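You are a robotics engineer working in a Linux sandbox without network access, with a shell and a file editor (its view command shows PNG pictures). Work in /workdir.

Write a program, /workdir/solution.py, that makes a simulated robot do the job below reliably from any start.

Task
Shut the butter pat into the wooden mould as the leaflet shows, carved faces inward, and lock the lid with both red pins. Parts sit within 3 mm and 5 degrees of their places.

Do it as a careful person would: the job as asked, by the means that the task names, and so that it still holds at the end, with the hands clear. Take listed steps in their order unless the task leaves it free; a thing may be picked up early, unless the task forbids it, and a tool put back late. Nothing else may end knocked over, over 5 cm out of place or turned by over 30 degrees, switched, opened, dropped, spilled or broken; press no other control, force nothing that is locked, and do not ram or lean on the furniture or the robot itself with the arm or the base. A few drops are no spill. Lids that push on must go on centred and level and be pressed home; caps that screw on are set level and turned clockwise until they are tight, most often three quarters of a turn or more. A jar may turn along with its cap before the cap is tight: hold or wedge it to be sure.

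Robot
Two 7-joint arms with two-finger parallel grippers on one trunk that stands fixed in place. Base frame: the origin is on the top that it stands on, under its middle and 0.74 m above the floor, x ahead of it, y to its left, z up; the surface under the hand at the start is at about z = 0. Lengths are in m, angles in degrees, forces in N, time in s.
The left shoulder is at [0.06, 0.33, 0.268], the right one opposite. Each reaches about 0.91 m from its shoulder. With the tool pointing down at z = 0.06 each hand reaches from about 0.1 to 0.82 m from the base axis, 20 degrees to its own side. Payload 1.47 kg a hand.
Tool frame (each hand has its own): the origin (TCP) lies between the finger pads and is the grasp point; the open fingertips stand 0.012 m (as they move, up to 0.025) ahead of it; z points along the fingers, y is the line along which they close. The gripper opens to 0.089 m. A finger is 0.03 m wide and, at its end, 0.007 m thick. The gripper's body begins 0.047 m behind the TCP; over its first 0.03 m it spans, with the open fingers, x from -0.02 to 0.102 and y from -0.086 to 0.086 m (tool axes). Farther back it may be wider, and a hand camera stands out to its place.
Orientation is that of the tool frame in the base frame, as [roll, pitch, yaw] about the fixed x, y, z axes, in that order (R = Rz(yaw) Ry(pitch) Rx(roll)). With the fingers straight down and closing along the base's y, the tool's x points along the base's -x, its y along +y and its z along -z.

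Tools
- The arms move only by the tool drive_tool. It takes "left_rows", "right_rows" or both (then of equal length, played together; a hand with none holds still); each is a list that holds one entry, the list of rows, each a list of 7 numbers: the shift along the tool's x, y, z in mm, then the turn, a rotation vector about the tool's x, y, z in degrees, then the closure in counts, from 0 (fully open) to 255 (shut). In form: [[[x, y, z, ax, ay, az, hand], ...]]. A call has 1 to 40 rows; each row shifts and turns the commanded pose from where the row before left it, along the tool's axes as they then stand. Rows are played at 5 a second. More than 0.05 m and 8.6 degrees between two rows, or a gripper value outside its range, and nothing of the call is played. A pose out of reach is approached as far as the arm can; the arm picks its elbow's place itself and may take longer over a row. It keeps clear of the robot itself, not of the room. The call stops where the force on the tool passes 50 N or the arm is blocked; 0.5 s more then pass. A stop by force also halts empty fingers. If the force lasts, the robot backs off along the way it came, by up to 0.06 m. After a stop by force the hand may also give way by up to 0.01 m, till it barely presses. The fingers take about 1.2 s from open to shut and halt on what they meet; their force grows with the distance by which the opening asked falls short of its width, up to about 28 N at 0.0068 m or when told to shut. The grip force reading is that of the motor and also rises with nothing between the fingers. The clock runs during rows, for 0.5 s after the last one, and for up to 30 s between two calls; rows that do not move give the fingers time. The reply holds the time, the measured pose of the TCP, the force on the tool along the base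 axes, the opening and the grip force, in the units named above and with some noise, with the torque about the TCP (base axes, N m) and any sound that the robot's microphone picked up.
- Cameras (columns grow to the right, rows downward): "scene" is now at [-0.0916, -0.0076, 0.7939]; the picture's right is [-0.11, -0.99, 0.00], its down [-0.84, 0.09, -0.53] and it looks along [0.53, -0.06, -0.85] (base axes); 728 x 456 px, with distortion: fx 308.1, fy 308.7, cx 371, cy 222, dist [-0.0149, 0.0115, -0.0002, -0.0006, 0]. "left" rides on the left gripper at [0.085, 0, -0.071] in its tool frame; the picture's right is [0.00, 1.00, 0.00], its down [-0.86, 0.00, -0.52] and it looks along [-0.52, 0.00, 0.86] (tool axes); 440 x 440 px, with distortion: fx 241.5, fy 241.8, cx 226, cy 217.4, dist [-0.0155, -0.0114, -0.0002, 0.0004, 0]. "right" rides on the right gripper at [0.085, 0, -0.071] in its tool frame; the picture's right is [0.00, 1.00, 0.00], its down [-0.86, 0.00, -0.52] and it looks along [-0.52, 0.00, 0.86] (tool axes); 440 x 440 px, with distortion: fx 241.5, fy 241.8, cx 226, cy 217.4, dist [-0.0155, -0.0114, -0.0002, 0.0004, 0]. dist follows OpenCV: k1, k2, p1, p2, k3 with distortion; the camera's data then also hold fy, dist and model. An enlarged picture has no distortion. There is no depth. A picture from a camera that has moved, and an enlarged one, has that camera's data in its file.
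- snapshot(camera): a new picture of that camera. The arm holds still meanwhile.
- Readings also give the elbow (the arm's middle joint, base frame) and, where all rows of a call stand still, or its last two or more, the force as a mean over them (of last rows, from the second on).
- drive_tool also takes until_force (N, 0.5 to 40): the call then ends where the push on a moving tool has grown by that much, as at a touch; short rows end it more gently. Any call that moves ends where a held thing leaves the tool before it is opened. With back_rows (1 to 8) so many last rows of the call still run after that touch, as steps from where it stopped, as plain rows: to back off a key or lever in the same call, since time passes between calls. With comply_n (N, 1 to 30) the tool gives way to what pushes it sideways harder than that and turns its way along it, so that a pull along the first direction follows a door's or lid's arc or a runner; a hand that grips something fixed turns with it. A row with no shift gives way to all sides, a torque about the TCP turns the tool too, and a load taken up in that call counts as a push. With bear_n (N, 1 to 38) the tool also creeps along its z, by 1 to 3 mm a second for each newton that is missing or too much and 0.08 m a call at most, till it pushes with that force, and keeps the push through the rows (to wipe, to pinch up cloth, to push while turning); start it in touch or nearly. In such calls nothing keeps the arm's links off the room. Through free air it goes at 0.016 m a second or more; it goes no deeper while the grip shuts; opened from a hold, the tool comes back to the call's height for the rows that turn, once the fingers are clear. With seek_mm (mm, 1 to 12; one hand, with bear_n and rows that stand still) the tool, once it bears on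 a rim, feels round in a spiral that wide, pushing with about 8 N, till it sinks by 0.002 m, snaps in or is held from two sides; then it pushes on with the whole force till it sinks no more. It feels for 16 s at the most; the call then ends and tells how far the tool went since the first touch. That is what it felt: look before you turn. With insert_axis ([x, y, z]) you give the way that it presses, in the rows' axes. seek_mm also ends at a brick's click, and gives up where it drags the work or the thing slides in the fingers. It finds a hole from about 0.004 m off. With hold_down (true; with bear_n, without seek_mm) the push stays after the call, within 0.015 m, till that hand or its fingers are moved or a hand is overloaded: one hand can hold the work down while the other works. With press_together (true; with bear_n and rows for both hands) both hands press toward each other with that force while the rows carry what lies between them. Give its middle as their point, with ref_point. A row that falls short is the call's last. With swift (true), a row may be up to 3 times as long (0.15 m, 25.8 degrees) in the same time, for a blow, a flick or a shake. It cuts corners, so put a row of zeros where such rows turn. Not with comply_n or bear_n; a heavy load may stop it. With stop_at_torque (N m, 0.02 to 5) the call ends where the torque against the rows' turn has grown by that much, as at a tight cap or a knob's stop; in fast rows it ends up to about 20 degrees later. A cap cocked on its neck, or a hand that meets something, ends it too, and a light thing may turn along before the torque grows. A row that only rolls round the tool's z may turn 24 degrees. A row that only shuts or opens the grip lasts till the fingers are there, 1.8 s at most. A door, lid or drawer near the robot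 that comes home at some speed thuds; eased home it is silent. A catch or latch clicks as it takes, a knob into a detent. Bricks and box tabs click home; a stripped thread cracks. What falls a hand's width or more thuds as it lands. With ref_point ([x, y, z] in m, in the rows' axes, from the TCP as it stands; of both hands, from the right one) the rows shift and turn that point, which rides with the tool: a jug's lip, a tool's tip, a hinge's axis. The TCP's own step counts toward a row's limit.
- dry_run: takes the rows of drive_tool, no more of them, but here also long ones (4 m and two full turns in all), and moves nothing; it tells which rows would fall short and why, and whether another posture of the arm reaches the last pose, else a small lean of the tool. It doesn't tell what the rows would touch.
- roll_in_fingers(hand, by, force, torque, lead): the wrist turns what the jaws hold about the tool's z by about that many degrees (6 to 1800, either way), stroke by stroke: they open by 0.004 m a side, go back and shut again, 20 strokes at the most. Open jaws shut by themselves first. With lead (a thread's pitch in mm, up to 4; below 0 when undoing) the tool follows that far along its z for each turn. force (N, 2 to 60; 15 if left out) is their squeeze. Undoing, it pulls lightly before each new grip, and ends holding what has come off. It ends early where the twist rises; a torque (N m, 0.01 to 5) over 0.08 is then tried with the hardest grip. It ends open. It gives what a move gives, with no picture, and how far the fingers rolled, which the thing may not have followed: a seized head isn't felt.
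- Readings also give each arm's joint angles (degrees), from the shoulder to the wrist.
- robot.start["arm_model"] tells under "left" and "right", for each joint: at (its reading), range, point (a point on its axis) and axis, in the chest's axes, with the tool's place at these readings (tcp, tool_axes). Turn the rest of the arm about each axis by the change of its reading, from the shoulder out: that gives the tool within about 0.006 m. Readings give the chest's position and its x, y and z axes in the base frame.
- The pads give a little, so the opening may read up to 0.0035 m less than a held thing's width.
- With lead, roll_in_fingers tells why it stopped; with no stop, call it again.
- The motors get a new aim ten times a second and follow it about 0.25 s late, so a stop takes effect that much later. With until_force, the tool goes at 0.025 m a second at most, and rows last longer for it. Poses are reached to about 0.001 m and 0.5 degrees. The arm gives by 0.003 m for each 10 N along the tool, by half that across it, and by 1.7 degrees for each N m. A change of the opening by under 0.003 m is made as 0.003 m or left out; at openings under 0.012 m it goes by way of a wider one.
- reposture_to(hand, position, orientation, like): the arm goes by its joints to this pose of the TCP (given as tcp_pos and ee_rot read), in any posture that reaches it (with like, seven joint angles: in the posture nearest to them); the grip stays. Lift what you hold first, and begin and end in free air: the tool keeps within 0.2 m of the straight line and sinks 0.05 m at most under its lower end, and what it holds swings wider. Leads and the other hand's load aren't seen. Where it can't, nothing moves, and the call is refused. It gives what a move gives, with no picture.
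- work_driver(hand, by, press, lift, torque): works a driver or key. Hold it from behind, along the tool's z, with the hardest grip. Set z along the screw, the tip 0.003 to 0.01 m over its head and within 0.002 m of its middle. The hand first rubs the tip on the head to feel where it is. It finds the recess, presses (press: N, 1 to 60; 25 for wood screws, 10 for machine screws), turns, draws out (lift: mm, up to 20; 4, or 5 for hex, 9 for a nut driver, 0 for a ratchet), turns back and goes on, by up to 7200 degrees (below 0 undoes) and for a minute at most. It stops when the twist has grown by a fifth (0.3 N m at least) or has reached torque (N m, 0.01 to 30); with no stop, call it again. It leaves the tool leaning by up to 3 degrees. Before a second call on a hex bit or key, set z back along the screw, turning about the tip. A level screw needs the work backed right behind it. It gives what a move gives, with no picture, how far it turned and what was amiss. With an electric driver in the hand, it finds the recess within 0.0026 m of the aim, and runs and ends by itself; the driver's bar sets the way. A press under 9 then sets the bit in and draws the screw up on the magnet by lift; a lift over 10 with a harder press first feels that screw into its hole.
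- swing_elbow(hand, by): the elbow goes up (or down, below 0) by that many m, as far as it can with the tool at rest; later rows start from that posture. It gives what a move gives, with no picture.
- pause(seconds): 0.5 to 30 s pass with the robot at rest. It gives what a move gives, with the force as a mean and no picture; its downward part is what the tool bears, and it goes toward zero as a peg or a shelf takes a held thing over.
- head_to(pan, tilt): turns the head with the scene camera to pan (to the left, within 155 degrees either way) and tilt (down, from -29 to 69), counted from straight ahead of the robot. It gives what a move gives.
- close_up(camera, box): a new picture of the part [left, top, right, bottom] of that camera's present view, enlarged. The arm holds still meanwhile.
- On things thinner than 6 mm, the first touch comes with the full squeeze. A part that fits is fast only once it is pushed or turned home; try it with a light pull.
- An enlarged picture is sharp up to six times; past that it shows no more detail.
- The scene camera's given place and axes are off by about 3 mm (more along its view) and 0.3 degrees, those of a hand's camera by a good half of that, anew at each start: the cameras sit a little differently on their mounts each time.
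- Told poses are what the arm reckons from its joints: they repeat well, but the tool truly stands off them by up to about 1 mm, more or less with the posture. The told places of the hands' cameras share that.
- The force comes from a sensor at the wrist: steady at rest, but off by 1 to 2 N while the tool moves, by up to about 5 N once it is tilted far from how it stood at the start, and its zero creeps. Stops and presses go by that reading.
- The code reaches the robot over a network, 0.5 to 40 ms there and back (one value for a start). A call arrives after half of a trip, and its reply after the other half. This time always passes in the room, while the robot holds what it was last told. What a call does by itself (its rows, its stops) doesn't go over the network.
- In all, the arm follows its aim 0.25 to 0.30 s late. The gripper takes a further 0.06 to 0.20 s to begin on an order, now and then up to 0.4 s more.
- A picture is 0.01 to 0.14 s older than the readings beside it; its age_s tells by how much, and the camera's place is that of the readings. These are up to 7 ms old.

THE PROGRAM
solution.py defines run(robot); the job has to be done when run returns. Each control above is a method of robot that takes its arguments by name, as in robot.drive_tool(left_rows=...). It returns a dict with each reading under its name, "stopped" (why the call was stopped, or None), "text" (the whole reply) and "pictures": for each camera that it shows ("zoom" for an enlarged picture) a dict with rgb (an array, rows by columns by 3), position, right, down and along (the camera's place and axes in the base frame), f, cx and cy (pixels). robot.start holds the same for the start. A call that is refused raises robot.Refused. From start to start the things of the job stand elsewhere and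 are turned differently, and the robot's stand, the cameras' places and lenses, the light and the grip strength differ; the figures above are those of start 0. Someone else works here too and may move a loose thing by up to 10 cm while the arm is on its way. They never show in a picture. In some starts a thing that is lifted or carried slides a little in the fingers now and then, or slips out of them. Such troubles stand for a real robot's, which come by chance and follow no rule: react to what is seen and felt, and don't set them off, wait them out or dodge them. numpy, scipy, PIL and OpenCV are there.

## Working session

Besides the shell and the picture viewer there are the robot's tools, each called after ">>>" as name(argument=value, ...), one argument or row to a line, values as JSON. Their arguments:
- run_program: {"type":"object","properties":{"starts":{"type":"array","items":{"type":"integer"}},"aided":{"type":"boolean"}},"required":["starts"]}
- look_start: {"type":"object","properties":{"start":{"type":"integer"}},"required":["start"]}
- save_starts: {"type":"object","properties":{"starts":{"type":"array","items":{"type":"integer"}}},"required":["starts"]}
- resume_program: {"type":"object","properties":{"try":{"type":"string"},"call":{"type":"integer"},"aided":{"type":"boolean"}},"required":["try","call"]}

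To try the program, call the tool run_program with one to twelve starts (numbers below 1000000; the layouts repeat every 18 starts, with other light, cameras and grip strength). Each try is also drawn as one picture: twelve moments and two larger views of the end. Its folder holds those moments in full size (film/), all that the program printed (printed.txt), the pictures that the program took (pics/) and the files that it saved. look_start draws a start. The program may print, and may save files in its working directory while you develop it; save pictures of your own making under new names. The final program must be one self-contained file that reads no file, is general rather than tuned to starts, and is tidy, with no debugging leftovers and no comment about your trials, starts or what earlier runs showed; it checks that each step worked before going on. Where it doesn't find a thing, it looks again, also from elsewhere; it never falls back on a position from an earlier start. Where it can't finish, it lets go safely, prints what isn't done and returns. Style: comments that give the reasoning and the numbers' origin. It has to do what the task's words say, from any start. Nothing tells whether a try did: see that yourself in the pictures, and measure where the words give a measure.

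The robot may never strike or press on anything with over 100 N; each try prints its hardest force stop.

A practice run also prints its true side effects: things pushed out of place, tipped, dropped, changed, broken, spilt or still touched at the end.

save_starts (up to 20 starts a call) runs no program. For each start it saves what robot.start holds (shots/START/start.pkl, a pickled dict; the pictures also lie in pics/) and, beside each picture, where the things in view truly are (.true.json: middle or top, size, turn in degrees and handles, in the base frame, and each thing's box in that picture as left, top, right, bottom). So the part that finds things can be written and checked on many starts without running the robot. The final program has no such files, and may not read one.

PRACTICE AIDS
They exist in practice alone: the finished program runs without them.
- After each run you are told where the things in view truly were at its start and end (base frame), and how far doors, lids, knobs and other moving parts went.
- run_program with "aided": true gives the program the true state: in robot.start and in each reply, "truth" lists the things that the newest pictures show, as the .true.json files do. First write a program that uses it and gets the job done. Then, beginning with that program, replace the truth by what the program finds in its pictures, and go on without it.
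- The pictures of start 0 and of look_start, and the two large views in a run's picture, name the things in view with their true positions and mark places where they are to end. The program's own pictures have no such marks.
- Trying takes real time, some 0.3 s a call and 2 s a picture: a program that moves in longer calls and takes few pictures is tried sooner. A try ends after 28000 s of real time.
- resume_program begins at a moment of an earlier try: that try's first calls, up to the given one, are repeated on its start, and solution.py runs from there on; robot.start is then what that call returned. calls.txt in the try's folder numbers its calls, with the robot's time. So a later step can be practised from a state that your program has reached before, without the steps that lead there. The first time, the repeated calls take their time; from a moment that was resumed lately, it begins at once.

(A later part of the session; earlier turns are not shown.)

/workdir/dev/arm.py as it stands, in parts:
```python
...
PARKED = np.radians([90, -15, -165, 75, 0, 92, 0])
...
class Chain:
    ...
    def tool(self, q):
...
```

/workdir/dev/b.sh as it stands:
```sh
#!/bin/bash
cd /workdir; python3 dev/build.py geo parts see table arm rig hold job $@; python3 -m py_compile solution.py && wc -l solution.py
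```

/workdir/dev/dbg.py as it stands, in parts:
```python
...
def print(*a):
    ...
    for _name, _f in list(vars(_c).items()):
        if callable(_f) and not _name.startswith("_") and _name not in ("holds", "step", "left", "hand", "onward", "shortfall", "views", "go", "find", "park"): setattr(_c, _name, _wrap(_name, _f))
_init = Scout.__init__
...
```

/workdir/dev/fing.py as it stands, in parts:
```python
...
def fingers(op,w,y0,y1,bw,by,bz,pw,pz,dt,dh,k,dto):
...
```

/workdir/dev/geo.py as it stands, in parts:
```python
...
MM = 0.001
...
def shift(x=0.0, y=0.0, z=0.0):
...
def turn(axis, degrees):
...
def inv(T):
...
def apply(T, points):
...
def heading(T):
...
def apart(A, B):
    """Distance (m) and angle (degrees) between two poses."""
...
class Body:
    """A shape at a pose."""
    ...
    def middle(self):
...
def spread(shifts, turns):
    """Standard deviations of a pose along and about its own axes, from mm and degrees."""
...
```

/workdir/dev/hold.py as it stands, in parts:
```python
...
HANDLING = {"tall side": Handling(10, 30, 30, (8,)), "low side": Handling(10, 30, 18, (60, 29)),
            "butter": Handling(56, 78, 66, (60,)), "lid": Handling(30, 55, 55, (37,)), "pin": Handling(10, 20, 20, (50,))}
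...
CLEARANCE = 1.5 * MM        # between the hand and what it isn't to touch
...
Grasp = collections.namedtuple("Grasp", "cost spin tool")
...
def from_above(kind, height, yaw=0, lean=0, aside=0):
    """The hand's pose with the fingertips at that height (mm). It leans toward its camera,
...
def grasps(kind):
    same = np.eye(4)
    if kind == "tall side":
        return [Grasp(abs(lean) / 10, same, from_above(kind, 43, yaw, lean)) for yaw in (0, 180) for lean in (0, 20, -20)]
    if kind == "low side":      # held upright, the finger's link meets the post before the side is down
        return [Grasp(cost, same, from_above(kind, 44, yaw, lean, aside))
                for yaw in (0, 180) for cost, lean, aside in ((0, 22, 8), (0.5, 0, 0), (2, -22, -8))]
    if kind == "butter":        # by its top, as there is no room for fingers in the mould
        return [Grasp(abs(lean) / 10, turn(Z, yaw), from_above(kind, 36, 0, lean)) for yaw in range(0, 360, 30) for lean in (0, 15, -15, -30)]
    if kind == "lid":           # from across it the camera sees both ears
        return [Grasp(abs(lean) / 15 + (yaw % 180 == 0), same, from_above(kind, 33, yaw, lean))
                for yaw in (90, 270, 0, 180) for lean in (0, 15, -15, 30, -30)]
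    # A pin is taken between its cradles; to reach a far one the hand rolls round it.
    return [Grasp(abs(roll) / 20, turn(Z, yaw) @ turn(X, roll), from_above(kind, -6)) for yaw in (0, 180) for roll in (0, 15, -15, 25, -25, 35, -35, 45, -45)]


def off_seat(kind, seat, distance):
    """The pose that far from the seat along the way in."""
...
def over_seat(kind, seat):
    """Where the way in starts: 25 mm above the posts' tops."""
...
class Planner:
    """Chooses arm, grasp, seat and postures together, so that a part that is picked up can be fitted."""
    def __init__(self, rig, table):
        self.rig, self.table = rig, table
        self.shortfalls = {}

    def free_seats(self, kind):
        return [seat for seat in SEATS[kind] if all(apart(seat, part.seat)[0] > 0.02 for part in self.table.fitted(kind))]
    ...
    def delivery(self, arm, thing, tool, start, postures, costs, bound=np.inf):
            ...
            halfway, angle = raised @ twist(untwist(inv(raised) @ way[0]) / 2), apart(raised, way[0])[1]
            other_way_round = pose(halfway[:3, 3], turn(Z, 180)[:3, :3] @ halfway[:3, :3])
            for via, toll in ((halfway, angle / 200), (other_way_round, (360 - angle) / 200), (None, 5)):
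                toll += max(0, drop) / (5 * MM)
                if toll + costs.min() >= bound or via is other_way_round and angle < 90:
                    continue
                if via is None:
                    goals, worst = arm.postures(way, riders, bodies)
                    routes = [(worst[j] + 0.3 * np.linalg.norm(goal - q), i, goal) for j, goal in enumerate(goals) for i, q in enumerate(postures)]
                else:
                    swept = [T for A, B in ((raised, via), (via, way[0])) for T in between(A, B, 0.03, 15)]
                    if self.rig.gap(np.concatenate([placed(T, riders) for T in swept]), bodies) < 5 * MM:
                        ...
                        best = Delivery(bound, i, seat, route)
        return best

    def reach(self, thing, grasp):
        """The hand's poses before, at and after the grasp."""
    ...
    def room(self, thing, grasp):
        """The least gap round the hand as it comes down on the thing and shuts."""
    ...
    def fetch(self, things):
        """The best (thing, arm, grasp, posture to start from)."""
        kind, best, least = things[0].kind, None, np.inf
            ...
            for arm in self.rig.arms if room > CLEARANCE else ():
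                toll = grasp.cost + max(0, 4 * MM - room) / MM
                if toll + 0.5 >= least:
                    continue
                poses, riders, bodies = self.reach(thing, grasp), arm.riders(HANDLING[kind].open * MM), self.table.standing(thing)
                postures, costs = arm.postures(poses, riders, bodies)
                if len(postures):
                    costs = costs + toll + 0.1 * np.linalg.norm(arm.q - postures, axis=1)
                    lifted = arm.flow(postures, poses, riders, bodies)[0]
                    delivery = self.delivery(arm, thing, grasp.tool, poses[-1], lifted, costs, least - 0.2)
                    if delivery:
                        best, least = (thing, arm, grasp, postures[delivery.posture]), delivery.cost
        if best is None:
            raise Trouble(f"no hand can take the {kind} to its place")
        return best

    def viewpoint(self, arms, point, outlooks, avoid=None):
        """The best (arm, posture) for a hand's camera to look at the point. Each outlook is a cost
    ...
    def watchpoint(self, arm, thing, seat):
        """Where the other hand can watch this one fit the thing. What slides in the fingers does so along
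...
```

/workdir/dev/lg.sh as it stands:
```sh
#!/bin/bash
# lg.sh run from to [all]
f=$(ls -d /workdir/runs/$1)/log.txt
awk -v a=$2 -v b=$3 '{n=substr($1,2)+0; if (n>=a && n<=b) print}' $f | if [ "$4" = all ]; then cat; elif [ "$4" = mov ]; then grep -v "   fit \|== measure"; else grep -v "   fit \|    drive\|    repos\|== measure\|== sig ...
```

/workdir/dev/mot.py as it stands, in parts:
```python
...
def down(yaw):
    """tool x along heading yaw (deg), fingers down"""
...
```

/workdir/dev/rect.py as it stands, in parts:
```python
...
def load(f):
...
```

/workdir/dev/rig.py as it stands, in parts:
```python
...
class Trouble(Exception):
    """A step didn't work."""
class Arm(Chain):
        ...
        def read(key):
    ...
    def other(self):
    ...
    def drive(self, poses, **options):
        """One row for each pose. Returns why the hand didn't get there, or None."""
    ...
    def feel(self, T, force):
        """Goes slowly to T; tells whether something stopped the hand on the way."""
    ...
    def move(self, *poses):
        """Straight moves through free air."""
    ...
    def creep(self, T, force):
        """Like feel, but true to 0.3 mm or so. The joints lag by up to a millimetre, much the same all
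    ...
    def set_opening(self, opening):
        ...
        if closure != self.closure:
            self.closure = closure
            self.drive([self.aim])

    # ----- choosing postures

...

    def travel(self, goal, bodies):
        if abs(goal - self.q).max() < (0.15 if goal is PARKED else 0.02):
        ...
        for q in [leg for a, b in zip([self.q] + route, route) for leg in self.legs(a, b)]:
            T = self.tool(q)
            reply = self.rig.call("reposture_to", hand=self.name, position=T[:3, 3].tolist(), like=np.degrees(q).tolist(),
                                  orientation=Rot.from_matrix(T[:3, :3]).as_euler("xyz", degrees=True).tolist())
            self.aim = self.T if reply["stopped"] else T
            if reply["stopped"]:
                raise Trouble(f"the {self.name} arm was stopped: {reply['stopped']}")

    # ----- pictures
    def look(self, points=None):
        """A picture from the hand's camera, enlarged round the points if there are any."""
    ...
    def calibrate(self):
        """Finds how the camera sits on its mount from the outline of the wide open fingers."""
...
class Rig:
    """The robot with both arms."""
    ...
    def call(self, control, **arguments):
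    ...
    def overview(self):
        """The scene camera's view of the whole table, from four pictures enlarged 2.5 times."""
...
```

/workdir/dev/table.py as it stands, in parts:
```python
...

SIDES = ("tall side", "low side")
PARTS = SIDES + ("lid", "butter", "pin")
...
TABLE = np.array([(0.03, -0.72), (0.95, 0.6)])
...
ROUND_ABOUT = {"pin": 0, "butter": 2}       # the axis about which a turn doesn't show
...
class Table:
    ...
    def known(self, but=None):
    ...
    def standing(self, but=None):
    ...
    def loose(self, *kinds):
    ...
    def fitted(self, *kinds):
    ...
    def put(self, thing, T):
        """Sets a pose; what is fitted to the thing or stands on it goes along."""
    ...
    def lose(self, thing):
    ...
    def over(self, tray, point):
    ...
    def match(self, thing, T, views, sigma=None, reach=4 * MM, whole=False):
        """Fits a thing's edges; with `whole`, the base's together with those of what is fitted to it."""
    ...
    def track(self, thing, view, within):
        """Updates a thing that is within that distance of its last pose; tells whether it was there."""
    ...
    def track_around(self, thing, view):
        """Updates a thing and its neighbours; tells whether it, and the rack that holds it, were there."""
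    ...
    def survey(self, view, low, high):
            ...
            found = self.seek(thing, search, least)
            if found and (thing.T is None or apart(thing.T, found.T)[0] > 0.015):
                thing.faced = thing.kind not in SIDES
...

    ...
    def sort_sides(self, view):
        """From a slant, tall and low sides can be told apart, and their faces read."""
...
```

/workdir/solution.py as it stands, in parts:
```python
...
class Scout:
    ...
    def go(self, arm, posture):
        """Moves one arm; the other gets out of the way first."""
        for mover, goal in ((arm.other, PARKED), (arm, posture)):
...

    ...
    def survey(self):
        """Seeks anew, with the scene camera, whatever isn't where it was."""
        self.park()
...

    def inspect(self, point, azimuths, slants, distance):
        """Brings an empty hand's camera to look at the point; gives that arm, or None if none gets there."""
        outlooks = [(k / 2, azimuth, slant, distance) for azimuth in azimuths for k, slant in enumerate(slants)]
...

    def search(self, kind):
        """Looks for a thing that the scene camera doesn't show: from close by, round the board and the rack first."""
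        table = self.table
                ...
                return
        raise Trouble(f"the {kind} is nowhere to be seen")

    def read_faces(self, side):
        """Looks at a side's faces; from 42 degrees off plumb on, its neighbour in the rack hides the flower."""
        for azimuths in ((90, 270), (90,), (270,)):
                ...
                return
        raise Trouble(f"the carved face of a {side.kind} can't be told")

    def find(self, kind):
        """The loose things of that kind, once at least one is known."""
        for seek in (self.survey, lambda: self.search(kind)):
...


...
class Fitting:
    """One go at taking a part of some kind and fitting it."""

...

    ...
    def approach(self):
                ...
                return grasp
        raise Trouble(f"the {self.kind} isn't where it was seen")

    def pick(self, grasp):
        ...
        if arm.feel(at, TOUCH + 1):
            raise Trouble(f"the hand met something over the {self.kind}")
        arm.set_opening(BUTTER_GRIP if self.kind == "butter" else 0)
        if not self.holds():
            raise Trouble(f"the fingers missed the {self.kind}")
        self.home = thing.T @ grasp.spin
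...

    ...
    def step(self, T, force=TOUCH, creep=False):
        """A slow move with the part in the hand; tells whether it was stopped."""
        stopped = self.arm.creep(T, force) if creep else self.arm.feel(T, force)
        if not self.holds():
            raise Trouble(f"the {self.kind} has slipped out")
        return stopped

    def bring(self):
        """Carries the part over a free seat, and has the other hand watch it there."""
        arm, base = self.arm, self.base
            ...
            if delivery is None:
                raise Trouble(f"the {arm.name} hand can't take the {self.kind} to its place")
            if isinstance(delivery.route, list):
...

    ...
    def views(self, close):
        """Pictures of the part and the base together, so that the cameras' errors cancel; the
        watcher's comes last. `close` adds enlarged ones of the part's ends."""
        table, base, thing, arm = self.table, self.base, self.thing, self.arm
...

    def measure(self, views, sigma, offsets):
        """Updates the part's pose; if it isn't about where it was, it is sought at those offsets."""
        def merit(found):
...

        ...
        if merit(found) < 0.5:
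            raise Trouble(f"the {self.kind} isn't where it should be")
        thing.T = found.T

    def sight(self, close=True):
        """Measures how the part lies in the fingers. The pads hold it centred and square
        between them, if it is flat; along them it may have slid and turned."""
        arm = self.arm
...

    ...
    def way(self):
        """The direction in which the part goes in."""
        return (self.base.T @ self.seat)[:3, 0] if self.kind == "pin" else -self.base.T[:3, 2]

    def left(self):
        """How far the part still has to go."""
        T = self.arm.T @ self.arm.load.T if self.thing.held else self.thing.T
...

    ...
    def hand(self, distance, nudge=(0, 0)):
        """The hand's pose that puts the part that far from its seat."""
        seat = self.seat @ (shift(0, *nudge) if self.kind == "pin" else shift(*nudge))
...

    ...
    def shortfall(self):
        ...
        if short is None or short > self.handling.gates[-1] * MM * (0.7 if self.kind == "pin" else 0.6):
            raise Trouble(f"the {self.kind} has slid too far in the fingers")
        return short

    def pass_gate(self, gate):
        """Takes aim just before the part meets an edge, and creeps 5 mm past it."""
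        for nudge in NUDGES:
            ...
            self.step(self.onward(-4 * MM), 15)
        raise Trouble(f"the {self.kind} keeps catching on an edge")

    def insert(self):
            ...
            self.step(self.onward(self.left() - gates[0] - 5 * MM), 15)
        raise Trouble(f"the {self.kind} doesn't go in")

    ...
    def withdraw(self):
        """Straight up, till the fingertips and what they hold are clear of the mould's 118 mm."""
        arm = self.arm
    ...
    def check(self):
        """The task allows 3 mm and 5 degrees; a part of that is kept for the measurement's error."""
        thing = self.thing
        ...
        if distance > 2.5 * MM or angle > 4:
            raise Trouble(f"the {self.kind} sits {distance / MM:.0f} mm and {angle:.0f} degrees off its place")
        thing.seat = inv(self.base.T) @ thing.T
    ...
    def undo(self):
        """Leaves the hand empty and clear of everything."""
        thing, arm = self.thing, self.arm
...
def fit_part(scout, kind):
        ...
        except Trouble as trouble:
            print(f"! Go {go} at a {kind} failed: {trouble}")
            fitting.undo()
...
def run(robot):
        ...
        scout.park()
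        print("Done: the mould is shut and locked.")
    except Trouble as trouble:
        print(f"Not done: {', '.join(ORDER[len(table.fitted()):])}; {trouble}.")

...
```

```bash
cd /workdir; dev/lg.sh 010_start2 300 350 mov | cut -c1-170; grep -n "REFUSED" runs/010*/log.txt | cut -c1-200
```

```text
[301 394s]   slid [-0.16 -0.01  0.26  0.28 -0.04  0.1 ] off seat [-0.45  0.95  0.22  0.18 -0.06  0.1 ] m0.88
[301 394s] == release lid
[302 396s]     drive r 1 (243.9,141.2,122.0 y-88.3 t12.8) F[ 0.3 -0.5  0.6] o55.5 g0.0 
[302 396s]     TEXT right joints allow a turn about the tool's z of: [20.0, -360.0]
[302 396s] == withdraw lid
[303 398s]     drive r 6 (243.5,141.1,152.2 y-88.3 t12.8) F[ 0.5 -0.1  0.3] o55.5 g0.0 
[303 398s]     TEXT right joints allow a turn about the tool's z of: [20.0, -360.0]
[304 399s]     drive r 3 (243.7,141.2,165.4 y-88.3 t12.8) F[ 0.5 -0.5  0.3] o55.5 g0.1 
[304 399s]     TEXT right joints allow a turn about the tool's z of: [20.0, -360.0]
[304 399s] == check lid
[308 399s]   off seat [-0.49  0.99  0.09  0.15 -0.06  0.04] m0.86
[308 399s]   off seat [-0.49  0.99  0.09  0.15 -0.06  0.04] m0.86
[308 399s] == run pin
[308 399s] == approach pin
[309 403s]     drive l 1 (452.2,244.0,205.1 y-153.8 t76.3) F[-0.3  1.  -0.5] o20.1 g0.1 
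[309 403s]     TEXT left joints allow a turn about the tool's z of: [100.0, -310.0]
[310 406s]     repos r 0 (592.9,-363.5,369.0 y-80.2 t18.0) F[0.4 0.2 0.1] o55.5 g0.0 
[311 409s]     repos r 0 (188.7,-849.3,369.6 y-75.5 t4.1) F[ 0.4 -0.2  0.3] o55.5 g0.0 
[312 412s]     repos l 0 (440.7,35.8,258.3 y-69.2 t20.2) F[-0.1  0.4 -0.6] o20.1 g0.0 
[313 415s]     repos l 0 (228.2,-191.3,125.0 y0.5 t0.2) F[-0.3  0.4 -0.7] o20.1 g0.0 
[315 415s] == pick pin 
[316 416s]     drive l 2 (230.5,-191.5,100.2 y0.5 t0.2) F[-0.4  0.2 -0.4] o20.1 g0.0 
[316 416s]     TEXT left joints allow a turn about the tool's z of: [280.0, -110.0]
[317 419s]     drive l 11 (230.3,-190.9,44.8 y0.4 t0.2) F[-0.4  0.  -0.5] o20.1 g0.0 
[317 419s]     TEXT left joints allow a turn about the tool's z of: [280.0, -130.0]
[318 420s]     drive l 1 (230.3,-190.9,44.7 y0.4 t0.2) F[-0.6  0.2  0. ] o9.6 g28.0 
[318 420s]     TEXT left joints allow a turn about the tool's z of: [280.0, -130.0]
[319 422s]     drive l 6 (230.3,-190.7,75.4 y0.4 t0.2) F[-0.2  0.1 -0.6] o9.6 g28.4 
[319 422s]     TEXT left joints allow a turn about the tool's z of: [280.0, -130.0]
[319 422s] == bring pin
[320 426s]     drive l 18 (328.5,93.2,155.6 y95.6 t0.6) F[-0.5 -0.1 -0.6] o9.6 g27.7 
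[320 426s]     TEXT left joints allow a turn about the tool's z of: [360.0, -40.0]
[322 431s]     repos r 0 (497.3,-454.8,467.9 y-1.5 t6.9) F[ 0.1 -0.4  0.1] o55.5 g0.0 
[323 434s]     repos r 0 (433.1,-44.1,229.0 y69.3 t41.2) F[ 0.9 -1.3  0.8] o55.5 g0.0 
[324 435s]     repos r 0 (468.4,21.7,244.7 y83.7 t55.2) F[ 1.3 -1.6  0.4] o55.5 g0.0 
[324 435s] == insert pin
[324 435s] == sight pin
[326 435s]   slid [-0.67 -0.76 -1.23 -0.   -0.12  0.36] off seat [-61.97   0.08  42.36   0.01  -0.53  -0.25] m0.94
[327 436s]     drive l 1 (328.9,95.0,158.4 y96.0 t0.5) F[ 0.1  0.3 -0.4] o9.6 g28.2 
[327 436s]     TEXT left joints allow a turn about the tool's z of: [360.0, -40.0]
[327 436s] == pass_gate pin 0.05
[328 438s]     drive l 9 (328.2,94.5,114.4 y96.0 t0.5) F[ 0.   0.2 -0.4] o9.6 g28.5 
[328 438s]     TEXT left joints allow a turn about the tool's z of: [360.0, -40.0]
[328 438s] == sight pin
[331 438s]   slid [-0.51  0.01  0.15 -0.    0.16 -0.08] off seat [-60.32   0.37   0.83   0.01   0.06   0.07] m0.95
[332 440s]     drive l 1 (328.4,97.6,114.7 y96.0 t0.5) F[-0.3  0.1 -0.3] o9.6 g27.9 
[332 440s]     TEXT left joints allow a turn about the tool's z of: [360.0, -40.0]
[333 440s]     drive l 1 (328.3,100.7,114.5 y96.0 t0.5) F[-0.1  0.  -0.5] o9.6 g27.7 
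[333 440s]     TEXT left joints allow a turn about the tool's z of: [360.0, -40.0]
[334 441s]     drive l 1 (327.2,102.8,113.5 y96.0 t0.5) F[-0.3  0.  -0.5] o9.6 g28.5 
[334 441s]     TEXT left joints allow a turn about the tool's z of: [360.0, -40.0]
[335 442s]     drive l 1 (327.1,104.9,113.3 y96.0 t0.6) F[-0.2  0.5 -0.5] o9.6 g28.0 
[335 442s]     TEXT left joints allow a turn about the tool's z of: [360.0, -40.0]
[336 443s]     drive l 1 (327.0,107.2,113.8 y96.0 t0.5) F[ 0.1  0.1 -0.4] o9.6 g28.3 
[336 443s]     TEXT left joints allow a turn about the tool's z of: [360.0, -40.0]
[337 444s]     drive l 1 (327.3,109.6,113.9 y96.0 t0.5) F[-0.3  0.6 -0.6] o9.6 g27.9 
[337 444s]     TEXT left joints allow a turn about the tool's z of: [360.0, -40.0]
[338 445s]     drive l 3 (325.5,122.0,113.7 y96.0 t0.5) F[-0.2  0.1 -0.7] o9.6 g28.3 
[338 445s]     TEXT left joints allow a turn about the tool's z of: [350.0, -40.0]
[338 445s] == sight pin
[341 445s]   slid [-0.64  0.37 -0.56 -0.    0.68 -0.25] off seat [-32.53   0.08  -0.01  -0.12   0.77   0.19] m0.93
[341 445s] == release pin
[342 448s]     drive l 1 (325.6,121.8,113.7 y96.0 t0.5) F[ 0.   0.3 -0.7] o19.5 g0.0 
[342 448s]     TEXT left joints allow a turn about the tool's z of: [350.0, -40.0]
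[342 448s] == push_pin pin
[343 451s]     drive l 12 (331.9,63.1,113.1 y95.9 t0.5) F[-0.4  0.2 -0.7] o19.5 g0.1 
[343 451s]     TEXT left joints allow a turn about the tool's z of: [320.0, -30.0]
[344 452s]     drive l 1 (331.9,63.2,113.0 y96.0 t0.5) F[-0.1  0.6 -0.5] o0.0 g22.6 
[344 452s]     TEXT left joints allow a turn about the tool's z of: [320.0, -30.0]
[345 453s]     drive l 2 (331.7,65.9,103.5 y96.0 t0.5) F[-0.5  0.  -0.6] o0.0 g22.8 
[345 453s]     TEXT left joints allow a turn about the tool's z of: [320.0, -30.0]
[346 454s]     drive l 7 (331.0,72.9,106.2 y96.0 t0.5) F[-0.2  0.4 -0.7] o0.0 g22.5 stopped in row 4 (left hand): the force on the tool changed by as much as was asked; t
[346 454s]     TEXT left joints allow a turn about the tool's z of: [320.0, -30.0] | stopped in row 4 (left hand): the force on the tool changed by as much as was asked; 
[347 454s] TROUBLE in push_pin the base isn't where it was seen
[347 454s] TROUBLE in run the base isn't where it was seen
[347 454s] PRINT ! Go 1 at a pin failed: the base isn't where it was seen
[347 454s] == undo pin
[347 454s] == withdraw pin
[348 457s]     drive l 6 (331.3,73.0,135.8 y96.0 t0.5) F[-0.2  0.6 -0.6] o0.0 g22.8 
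[348 457s]     TEXT left joints allow a turn about the tool's z of: [360.0, -30.0]
[349 459s]     drive l 6 (331.7,73.1,164.6 y96.0 t0.5) F[-0.4  0.2 -0.5] o0.0 g22.6 
[349 459s]     TEXT left joints allow a turn about the tool's z of: [360.0, -30.0]
[349 459s] == survey 
[350 461s]     repos l 0 (426.6,203.8,195.3 y88.0 t9.1) F[-0.2  0.4 -0.9] o0.0 g22.9 
runs/010_start2/log.txt:1026:[421 564s] REFUSED reposture_to was refused: it found no way there; nothing moved
runs/010_start3/log.txt:1152:[438 605s] REFUSED reposture_to was refused: it found no way there; nothing moved
runs/010_start3/log.txt:1159:[438 605s] REFUSED reposture_to was refused: it found no way there; nothing moved
runs/010_start5/log.txt:904:[362 525s] REFUSED reposture_to was refused: it found no way there; nothing moved
runs/010_start5/log.txt:988:[421 649s] REFUSED reposture_to was refused: it found no way there; nothing moved
runs/010_start5/log.txt:1077:[485 776s] REFUSED reposture_to was refused: it found no way there; nothing moved
```

View /workdir/start0/pics/000_scene.png

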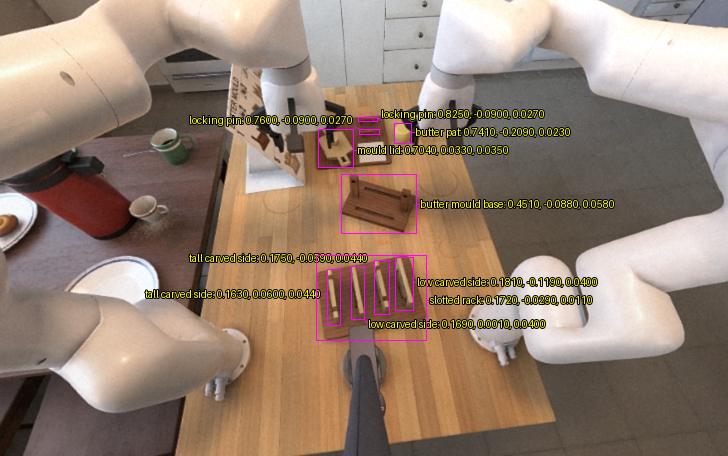

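```bash
cd /workdir; cp -r dev dev_bak1; python3 - <<'EOF'
import re
def sub(f,a,b,c=1):
    s=open(f).read(); assert s.count(a)>=1,(f,a); open(f,'w').write(s.replace(a,b) if c==0 else s.replace(a,b,c))
# ---- rig
sub('dev/rig.py','''            T = self.tool(q)
            reply = self.rig.call("reposture_to", hand=self.name, position=T[:3, 3].tolist(), like=np.degrees(q).tolist(),
                                  orientation=Rot.from_matrix(T[:3, :3]).as_euler("xyz", degrees=True).tolist())
            self.aim = self.T if reply["stopped"] else T
            if reply["stopped"]:
                raise Trouble(f"the {self.name} arm was stopped: {reply['stopped']}")
''','''            self.reposture(q)
''')
sub('dev/rig.py','''    def travel(self, goal, bodies):''','''    def reposture(self, q, splits=4):
        """One leg. Where the robot finds no way, it is given shorter ones; a very short one is as good as straight."""
        T = self.tool(q)
        try:
            reply = self.rig.call("reposture_to", hand=self.name, position=T[:3, 3].tolist(), like=np.degrees(q).tolist(),
                                  orientation=Rot.from_matrix(T[:3, :3]).as_euler("xyz", degrees=True).tolist())
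        except Trouble:
            if abs(q - self.q).max() < 0.25:
                return self.move(T)
            if not splits:
                raise
            self.reposture((self.q + q) / 2, splits - 1)
            return self.reposture(q, splits - 1)
        self.aim = self.T if reply["stopped"] else T
        if reply["stopped"]:
            raise Trouble(f"the {self.name} arm was stopped: {reply['stopped']}")

    def travel(self, goal, bodies):''')
sub('dev/rig.py','''            self.closure = closure
            self.drive([self.aim])
''','''            self.closure = closure
            if self.drive([self.aim]):      # a grip that settles can pass for a loss, which ends the call early
                self.drive([self.aim])
''')
# ---- table
sub('dev/table.py','apart(thing.T, found.T)[0] > 0.015','apart(thing.T, found.T)[0] > 0.02')
# ---- hold
sub('dev/hold.py','''    return [Grasp(abs(roll) / 20, turn(Z, yaw) @ turn(X, roll), from_above(kind, -6)) for yaw in (0, 180) for roll in (0, 15, -15, 25, -25, 35, -35, 45, -45)]''',
'''    holds = [(0, -10), (0, -3.5)] + [(roll, -6) for roll in (0, 15, -15, 25, -25, 35, -35, 45, -45)]
    return [Grasp(abs(roll) / 20 + (10 + height) / 8 + abs(aside) / 2, turn(Z, yaw) @ turn(X, roll), from_above(kind, height, aside=aside))
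            for yaw in (0, 180) for roll, height in holds for aside in (0, 2.5, -2.5)]''')
sub('dev/hold.py','''                    routes = [(worst[j] + 0.3 * np.linalg.norm(goal - q), i, goal) for j, goal in enumerate(goals) for i, q in enumerate(postures)]''',
'''                    routes = [(worst[j] + 0.3 * np.linalg.norm(goal - q), i, goal) for j, goal in enumerate(goals)
                              for i, q in enumerate(postures) if goal[5] * q[5] > 0]       # flipping the wrist would tip the load''')
sub('dev/hold.py','''        self.shortfalls = {}
''','''        self.shortfalls = {}
        self.failures = []      # (arm, the hand's pose) of grasps that came to nothing
''')
sub('dev/hold.py','''                toll = grasp.cost + max(0, 4 * MM - room) / MM
                if toll + 0.5 >= least:
                    continue
                poses, riders, bodies = self.reach(thing, grasp), arm.riders(HANDLING[kind].open * MM), self.table.standing(thing)
''','''                poses, riders, bodies = self.reach(thing, grasp), arm.riders(HANDLING[kind].open * MM), self.table.standing(thing)
                failed = sum(other is arm and np.less(apart(T, poses[1]), (0.008, 8)).all() for other, T in self.failures)
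                toll = grasp.cost + max(0, 4 * MM - room) / MM + 3 * failed
                if toll + 0.5 >= least:
                    continue
''')
EOF
cat > dev/job.py <<'EOF'
from hold import *


# ---------------------------------------------------------------------------------------------
# Getting about and finding things
# ---------------------------------------------------------------------------------------------

class Scout:
    def __init__(self, rig, table, planner):
        self.rig, self.table, self.planner = rig, table, planner

    def go(self, arm, posture):
        """Moves one arm; the other gets out of the way first."""
        for mover, goal in ((arm.other, PARKED), (arm, posture)):
            mover.travel(goal, self.table.standing())

    def park(self):
        for arm in sorted(self.rig.arms, key=lambda arm: (arm.load is not None, abs(arm.q - PARKED).max())):
            arm.travel(PARKED, self.table.standing())

    def survey(self):
        """Seeks anew, with the scene camera, whatever isn't where it was."""
        self.park()
        self.table.survey(self.rig.overview(), *TABLE)
        places = np.concatenate([thing.corners for thing in self.table.standing()] + [[arm.shoulder for arm in self.rig.arms]])
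        self.rig.area = places[:, :2].min(0) - 0.05, places[:, :2].max(0) + 0.05

    def inspect(self, point, azimuths, slants, distance):
        """Brings an empty hand's camera to look at the point; gives that arm, or None if none gets there."""
        outlooks = [(k / 2, azimuth, slant, distance) for azimuth in azimuths for k, slant in enumerate(slants)]
        found = self.planner.viewpoint([arm for arm in self.rig.arms if arm.load is None], point, outlooks)
        if found is None:
            return None
        self.go(*found)
        return found[0]

    def search(self, kind):
        """Looks for a thing that the scene camera doesn't show: from close by, round the board and the rack first."""
        table = self.table
        spots = [thing.middle for thing in (table.board, table.rack, table.base) if thing.T is not None]
        grid = [np.array([x, y, 0]) for x, y in itertools.product(*(np.arange(low + 0.1, high, 0.25) for low, high in TABLE.T))]
        for spot in spots + sorted(grid, key=lambda p: min((np.linalg.norm(p - s) for s in spots), default=0)):
            arm = self.inspect(spot, range(0, 360, 45), (15, 30, 45), 0.36)
            if arm:
                table.survey(arm.look(), spot[:2] - 0.22, spot[:2] + 0.22)
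            if table.loose(kind):
                return
        raise Trouble(f"the {kind} is nowhere to be seen")

    def read_faces(self, side):
        """Looks at a side's faces; from 42 degrees off plumb on, its neighbour in the rack hides the flower."""
        for azimuths in ((90, 270), (90,), (270,)):
            arm = self.inspect(side.middle, heading(side.T) + np.array(azimuths), (35, 28, 42), 0.27)
            if arm:
                self.table.sort_sides(arm.look(np.concatenate([thing.corners for thing in self.table.loose(*SIDES)])))
            if side.faced:
                return
        raise Trouble(f"the carved face of a {side.kind} can't be told")

    def find(self, kind):
        """The loose things of that kind, once at least one is known."""
        for seek in (self.survey, lambda: self.search(kind)):
            if not self.table.loose(kind):
                seek()
        while unread := [side for side in self.table.loose(kind) if not side.faced]:
            self.read_faces(unread[0])
        return self.table.loose(kind)

    def check_on(self, things):
        """Takes a close look at things and their neighbours, whose poses from afar are a few millimetres off."""
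        for thing in things:
            arm = self.inspect(thing.middle, range(0, 360, 45), (15, 30, 45), 0.27)
            if arm and not self.table.track_around(thing, arm.look()):
                self.table.lose(thing)


# ---------------------------------------------------------------------------------------------
# Fitting one part
# ---------------------------------------------------------------------------------------------

TOUCH = 3.5         # N: just above the 2 N by which the force reading is off in a move
# The butter's 56 mm and the pads give by 1 mm for each 2.2 N from 54.9 mm on. This grips with some
# 3 N: enough for its weight of 1 N, and well under the 7 N that leave a dent.
BUTTER_GRIP = 53.2 * MM
# Where to aim (mm, across the way in) when a part that looks well aimed still catches: the joints' play is 0.6 mm.
NUDGES = np.array([(0, 0), (0, 0), (0.7, 0), (-0.7, 0), (0, 0.7), (0, -0.7), (0.9, 0.9), (-0.9, -0.9), (0.9, -0.9), (-0.9, 0.9)]) * MM


class Moved(Trouble):
    """The base isn't where it was."""


class Fitting:
    """One go at taking a part of some kind and fitting it."""

    def __init__(self, scout, kind):
        self.scout, self.rig, self.table, self.planner = scout, scout.rig, scout.table, scout.planner
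        self.kind, self.handling, self.base = kind, HANDLING[kind], scout.table.base
        self.thing = self.arm = self.watcher = self.seat = self.home = None

    def run(self):
        self.pick(self.approach())
        for goes_left in (3, 2, 1, 0):
            try:
                self.bring()
                self.insert()
                break
            except Moved:
                if not goes_left:
                    raise
                self.withdraw()
        self.release()
        if self.kind == "pin":
            self.push_pin()
        self.withdraw()
        self.check()

    # ----- taking it

    def choose(self):
        """The plan for the next part; one that lies on the base is in the way of the others."""
        for looked in (False, True):
            self.scout.find("base")
            things = self.scout.find(self.kind)
            things = [thing for thing in things if self.table.over(self.base, thing.middle)] or things
            plan = self.planner.fetch(things)
            if plan:
                return plan
            if not looked:
                self.scout.check_on(things)
        raise Trouble(f"no hand can take the {self.kind} to its place")

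    def approach(self):
        """Brings a hand just over a part, looking at it on the way down. Gives the grasp."""
        for _ in range(4):
            self.thing, self.arm, grasp, posture = self.choose()
            self.planner.failures.append((self.arm, self.planner.reach(self.thing, grasp)[1]))
            if not self.arm.calibrated:
                self.arm.calibrate()
            self.arm.set_opening(self.handling.open * MM)
            self.scout.go(self.arm, posture)
            if self.hover(grasp):
                return grasp
            self.withdraw()
            if self.thing.T is None:
                self.scout.survey()
        raise Trouble(f"the {self.kind} isn't where it was seen")

    def hover(self, grasp):
        """Comes down till the fingertips are just above the part. Tells whether it still lies as planned."""
        table, thing, arm, planned = self.table, self.thing, self.arm, self.thing.T
        for height in (0.06, 0.035, None):
            if not (table.track_around(thing, arm.look()) and table.track(thing, arm.look(thing.corners), 0.02)):
                table.lose(thing)
                return False
            if apart(planned, thing.T)[0] > 0.025 or self.planner.room(thing, grasp) < CLEARANCE / 2:
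                return False
            if height and arm.feel(self.planner.reach(thing, grasp)[1] @ shift(z=-height), TOUCH + 1):
                raise Trouble(f"the hand met something over the {self.kind}")
        return True

    def pick(self, grasp):
        thing, arm = self.thing, self.arm
        _, at, after = self.planner.reach(thing, grasp)
        if arm.feel(at @ shift(z=-0.028), TOUCH + 1) or arm.feel(at, TOUCH + 1):
            raise Trouble(f"the hand met something over the {self.kind}")
        arm.set_opening(BUTTER_GRIP if self.kind == "butter" else 0)
        if not self.holds():
            raise Trouble(f"the fingers missed the {self.kind}")
        self.home = thing.T @ grasp.spin
        thing.held, arm.load = True, Body(thing.shape, inv(grasp.tool))
        self.step(after, 15)

    def holds(self):
        """Fingers that stand free read next to no force; the lightest grip, on the butter, reads 3 N."""
        if self.arm.squeeze < 1.2:
            self.rig.call("pause", seconds=0.5)
        return self.arm.squeeze > 1.2 and abs(self.arm.opening - self.handling.width * MM) < 4 * MM

    def step(self, T, force=TOUCH, creep=False):
        """A slow move with the part in the hand; tells whether it was stopped."""
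        stopped = self.arm.creep(T, force) if creep else self.arm.feel(T, force)
        if not self.holds():
            raise Trouble(f"the {self.kind} has slipped out")
        return stopped

    def bring(self):
        """Carries the part over a free seat, and has the other hand watch it there."""
        arm, base = self.arm, self.base
        self.seat = self.watcher = None
        delivery = self.planner.delivery(arm, self.thing, inv(arm.load.T), arm.aim, arm.q[None], np.zeros(1))
        if delivery is None:
            raise Trouble(f"the {arm.name} hand can't take the {self.kind} to its place")
        if isinstance(delivery.route, list):
            arm.other.travel(PARKED, self.table.standing())
            arm.move(*delivery.route)
        else:
            self.withdraw()
            self.scout.go(arm, delivery.route)
        if not self.holds():
            raise Trouble(f"the {self.kind} has slipped out")
        self.thing.T, planned, view = arm.T @ arm.load.T, base.T, arm.look()
        if not (self.table.track(base, view, 0.02) or self.table.track(base, view, 0.12)):
            self.scout.survey()
            raise Moved("the base isn't where it was seen")
        if apart(planned, base.T)[0] > 0.02:
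            raise Moved("the base keeps moving")
        self.seat = delivery.seat
        watch = self.planner.watchpoint(arm, self.thing, self.seat)
        if watch:
            self.watcher = watch[0]
            self.watcher.travel(watch[1], self.table.standing())

    # ----- measuring it against the base

    def views(self, close):
        """Pictures of the part and the base together, so that the cameras' errors cancel; the
        watcher's comes last. `close` adds enlarged ones of the part's ends."""
        table, base, thing, arm = self.table, self.base, self.thing, self.arm
        both = np.r_[base.corners, thing.corners]
        views = [arm.look(both)]
        if not table.track(base, views[0], 0.02):
            raise Moved("the base isn't where it was seen")
        if close:
            corners = thing.shape.corners
            ends = [corners] if self.kind in ROUND_ABOUT else [corners[side * corners[:, 0] > corners[:, 0].max() - 0.022] for side in (1, -1)]
            ahead = shift(*(0.012 * self.way)) @ thing.T
            views += [arm.look(np.r_[apply(thing.T, end), apply(ahead, end)]) for end in ends]
            table.put(base, table.match(base, base.T, views, reach=1.5 * MM).T)
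        if self.watcher:
            view = self.watcher.look(both)
            found = table.match(base, base.T, [view], spread(4, (0.3, 0.3, 1)), 7 * MM)
            if found.match > 0.55:
                view.T = base.T @ inv(found.T) @ view.T
                views.append(view)
        return views

    def measure(self, views, sigma, offsets):
        """Updates the part's pose; if it isn't about where it was, it is sought at those offsets."""
        thing, wide = self.thing, views[:1] + views[1:][-1:]
        finds = [self.table.match(thing, thing.T, wide, sigma, 3 * MM)]
        if finds[0].merit < 0.78:
            finds += [self.table.match(thing, shift(*offset) @ thing.T, wide, sigma) for offset in offsets]
        found = self.table.match(thing, max(finds, key=lambda find: find.merit).T, views, sigma, 1.5 * MM)
        if found.merit < 0.5:
            raise Trouble(f"the {self.kind} isn't where it should be")
        thing.T = found.T

    def sight(self, close=True):
        """Measures how the part lies in the fingers. The pads hold it centred and square
        between them, if it is flat; along them it may have slid and turned."""
        arm = self.arm
        self.thing.T = arm.T @ arm.load.T
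        play = spread((4, 1, 4), (0.7, 4, 0.7) if self.kind in SIDES else (2, 4, 3)).reshape(2, 3)
        slides = [arm.T[:3, :3] @ np.array([x, 0, z]) * MM for x in (-12, -6, 0, 6, 12) for z in (-6, 0, 6, 12)]
        self.measure(self.views(close), np.sqrt(play ** 2 @ arm.load.T[:3, :3] ** 2).ravel(), slides)
        arm.load.T = inv(arm.T) @ self.thing.T

    @property
    def way(self):
        """The direction in which the part goes in."""
        return (self.base.T @ self.seat)[:3, 0] if self.kind == "pin" else -self.base.T[:3, 2]

    def miss(self):
        """From the part's middle to where that is to be."""
        T = self.arm.T @ self.arm.load.T if self.thing.held else self.thing.T
        return apply(self.base.T @ self.seat - T, self.thing.shape.middle)

    def left(self):
        """How far the part still has to go."""
        return self.miss() @ self.way

    def aside(self):
        """How far it is beside its way."""
        return np.linalg.norm(np.cross(self.miss(), self.way))

    # ----- putting it in

    def hand(self, distance, nudge=(0, 0)):
        """The hand's pose that puts the part that far from its seat."""
        seat = self.seat @ (shift(0, *nudge) if self.kind == "pin" else shift(*nudge))
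        return self.base.T @ off_seat(self.kind, seat, distance) @ inv(self.arm.load.T)

    def onward(self, distance):
        return shift(*(distance * self.way)) @ self.arm.aim

    def shortfall(self):
        short = self.planner.shortfall(self.kind, self.seat, inv(self.arm.load.T))
        if short is None or short > self.handling.gates[-1] * MM * (0.73 if self.kind == "pin" else 0.6):
            raise Trouble(f"the {self.kind} has slid too far in the fingers")
        return short

    def pass_gate(self, gate):
        """Takes aim just before the part meets an edge, and creeps 5 mm past it."""
        for nudge in NUDGES:
            self.step(self.hand(gate + 10 * MM))
            self.sight()
            self.step(self.hand(gate + 7 * MM, nudge))
            if not self.step(self.hand(max(self.shortfall(), gate - 5 * MM), nudge), creep=True):
                return
            self.step(self.onward(-4 * MM), 15)
        raise Trouble(f"the {self.kind} keeps catching on an edge")

    def insert(self):
        gates = np.array(self.handling.gates) * MM
        self.sight(close=False)
        self.step(self.base.T @ over_seat(self.kind, self.seat) @ inv(self.arm.load.T))
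        for force in (TOUCH + 1, TOUCH + 4, TOUCH + 8):
            for gate in gates:
                self.pass_gate(gate)
            short = self.shortfall()
            if self.kind == "butter":       # nothing guides it, so it is steered all the way
                self.step(self.hand(short), creep=True)
            else:                           # aimed past the seat, it ends with a touch
                self.step(self.onward(self.left() - (short or -1.5 * MM)), force)
            self.sight()
            if self.left() < self.shortfall() + 2 * MM and self.aside() < 2 * MM:
                return
            gates = gates[-1:]
            self.step(self.onward(self.left() - gates[0] - 5 * MM), 15)
        raise Trouble(f"the {self.kind} doesn't go in")

    def release(self):
        thing, arm = self.thing, self.arm
        thing.T = arm.T @ arm.load.T if self.kind == "pin" else self.base.T @ self.seat
        arm.set_opening(self.handling.release * MM)
        thing.held, arm.load = False, None

    def push_pin(self):
        """Pushes the pin home with the edge of the shut fingers. Let go, its tail sags till the lid's ear
        bears it, and pushed so it would jam like a drawer: the fingers first rise, which lifts the tail."""
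        arm, pin = self.arm, self.thing

        def hand(back, height):
            """Behind the tail (35 mm) of a pin that is `back` from its seat; the fingers' edge is 15.5 mm from their middle."""
            return self.base.T @ self.seat @ shift(-(35 + 15.5) * MM - back, 0, height) @ from_above("pin", -6)

        def measure():
            sags = [d * MM * self.way - sag * MM * Z for d in (-6, -3, 0, 3, 6) for sag in (0, 2)]
            self.measure(self.views(True), spread((4, 1, 2), 4), sags)
            return self.left(), apply(inv(self.base.T @ self.seat) @ pin.T, -35 * MM * X)[2]

        arm.feel(self.onward(hand(self.left() + 7 * MM, 0)[:3, 3] @ self.way - arm.aim[:3, 3] @ self.way), TOUCH)
        arm.set_opening(0)
        for force in (TOUCH, TOUCH, TOUCH, TOUCH + 1, TOUCH + 2, TOUCH + 4):
            back, tail = measure()
            if back < 1 * MM:
                break
            if back < 8 * MM and abs(hand(back, 0)[:3, 3] @ self.way - arm.T[:3, 3] @ self.way) < 2.5 * MM:      # still in touch
                stopped = arm.creep(self.onward(back), force)
            else:
                rise = 2 * MM * (back > 15 * MM) - min(tail, 0)
                arm.feel(hand(back + 3 * MM, -rise), force)
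                stopped = arm.feel(hand(max(back + 3 * MM - 1.4 * rise, 4 * MM), 0), force) or arm.feel(hand(min(back - 1 * MM, 4 * MM), 0), force)
                pin.T = self.base.T @ self.seat @ shift(min(back, hand(0, 0)[:3, 3] @ self.way - arm.T[:3, 3] @ self.way) * -1)
            if stopped:
                arm.feel(self.onward(-5 * MM), 15)
        arm.feel(self.onward(-5 * MM), 15)

    def withdraw(self):
        """Straight up, till the fingertips and what they hold are clear of the mould's 118 mm."""
        arm = self.arm
        if arm.load and self.kind == "pin" and self.seat is not None:
            arm.feel(self.onward(min(0, self.left() - 0.06)), 12)
        lowest = apply(arm.T @ arm.load.T, arm.load.shape.corners)[:, 2].min() if arm.load else arm.T[2, 3] - 0.025
        if lowest < 0.14:
            arm.feel(shift(z=min(0.03, 0.14 - lowest)) @ arm.aim, 12)
        if lowest < 0.11:
            arm.feel(shift(z=0.11 - lowest) @ arm.aim, 12)

    def check(self):
        """The task allows 3 mm and 5 degrees; a part of that is kept for the measurement's error."""
        thing = self.thing
        self.measure(self.views(True), spread((3, 3, 2), 2), [np.array(d) * MM for d in itertools.product((-5, 0, 5), (-5, 0, 5), (0, 8))])
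        distance, angle = np.linalg.norm(self.miss()), apart(self.base.T @ self.seat, thing.T)[1]
        if self.kind == "butter":       # its foot is hidden, so its height is only roughly seen
            distance = max(self.aside(), self.left() - 4 * MM)
        if (distance > 2.5 * MM or angle > 4) and not (self.kind == "butter" and self.left() < 8 * MM):
            raise Trouble(f"the {self.kind} sits {distance / MM:.0f} mm and {angle:.0f} degrees off its place")
        thing.seat = inv(self.base.T) @ thing.T

    # ----- after a mishap

    def undo(self):
        """Leaves the hand empty and clear of everything."""
        thing, arm = self.thing, self.arm
        if arm is None:
            return
        if thing.held and not self.holds():
            self.table.lose(thing)
            arm.load = None
        if not thing.held and self.holds():
            arm.set_opening(self.handling.release * MM)
        self.withdraw()
        if thing.held:
            self.put_back()

    def put_back(self):
        thing, arm, bodies = self.thing, self.arm, self.table.standing()
        at, self.seat = self.home @ inv(arm.load.T), None
        postures, costs = arm.postures([shift(z=0.08) @ at, at], arm.riders(), bodies)
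        if len(postures):
            self.scout.go(arm, postures[(costs + 0.3 * np.linalg.norm(arm.q - postures, axis=1)).argmin()])
            arm.feel(shift(z=0.03) @ at, TOUCH)
        arm.feel(shift(z=-0.2) @ arm.aim, TOUCH)
        thing.held, thing.T, arm.load = False, arm.T @ arm.load.T, None
        arm.set_opening(self.handling.open * MM)
        self.withdraw()


# ---------------------------------------------------------------------------------------------
# The job
# ---------------------------------------------------------------------------------------------

ORDER = ("tall side", "tall side", "low side", "low side", "butter", "lid", "pin", "pin")      # as on the leaflet
GOES = 4            # at each part


def fit_part(scout, kind):
    for go in range(1, GOES + 1):
        fitting = Fitting(scout, kind)
        try:
            return fitting.run()
        except Trouble as trouble:
            print(f"! Go {go} at a {kind} failed: {trouble}")
            fitting.undo()
            if go == GOES:
                raise
            scout.survey()


def run(robot):
    rig, table = Rig(robot), Table()
    scout = Scout(rig, table, Planner(rig, table))
    try:
        for arm in rig.arms:        # above all that may stand on the table
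            arm.move(shift(z=max(0, 0.37 - arm.T[2, 3])) @ arm.T)
            arm.calibrate()
            arm.set_opening(30 * MM)
        scout.survey()
        for kind in ORDER:
            fit_part(scout, kind)
        scout.park()
        print("Done: the mould is shut and locked.")
    except Trouble as trouble:
        print(f"Not done: {', '.join(ORDER[len(table.fitted()):])}; {trouble}.")
EOF
python3 - <<'EOF'
def sub(f,a,b,c=1):
    s=open(f).read(); assert s.count(a)>=1,(f,a); open(f,'w').write(s.replace(a,b) if c==0 else s.replace(a,b,c))
sub('/workdir/dev/hold.py','''        if best is None:
            raise Trouble(f"no hand can take the {kind} to its place")
        return best
''','''        return best
''')
sub('/workdir/dev/hold.py','"""The best (thing, arm, grasp, posture to start from)."""','"""The best (thing, arm, grasp, posture to start from), or None."""')
sub('/workdir/dev/dbg.py','"holds", "step", "left",','"holds", "step", "miss", "aside", "left",')
EOF
dev/b.sh dbg; cd dev; timeout 550 python3 f3.py 36 37 38 39 40 41 42 43 44 45 46 47 48 49 50 51 52 53 2>&1 | cut -c1-200
```

```text
1960 solution.py
Traceback (most recent call last):
  File "/workdir/dev/f3.py", line 1, in <module>
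    from f1 import *; from table import *
    ^^^^^^^^^^^^^^^^
  File "/workdir/dev/f1.py", line 2, in <module>
    start=pickle.load(open('shots/1/start.pkl','rb'));chains=[Chain(n,start) for n in('left','right')]
                      ~~~~^^^^^^^^^^^^^^^^^^^^^^^^^^
FileNotFoundError: [Errno 2] No such file or directory: 'shots/1/start.pkl'
```

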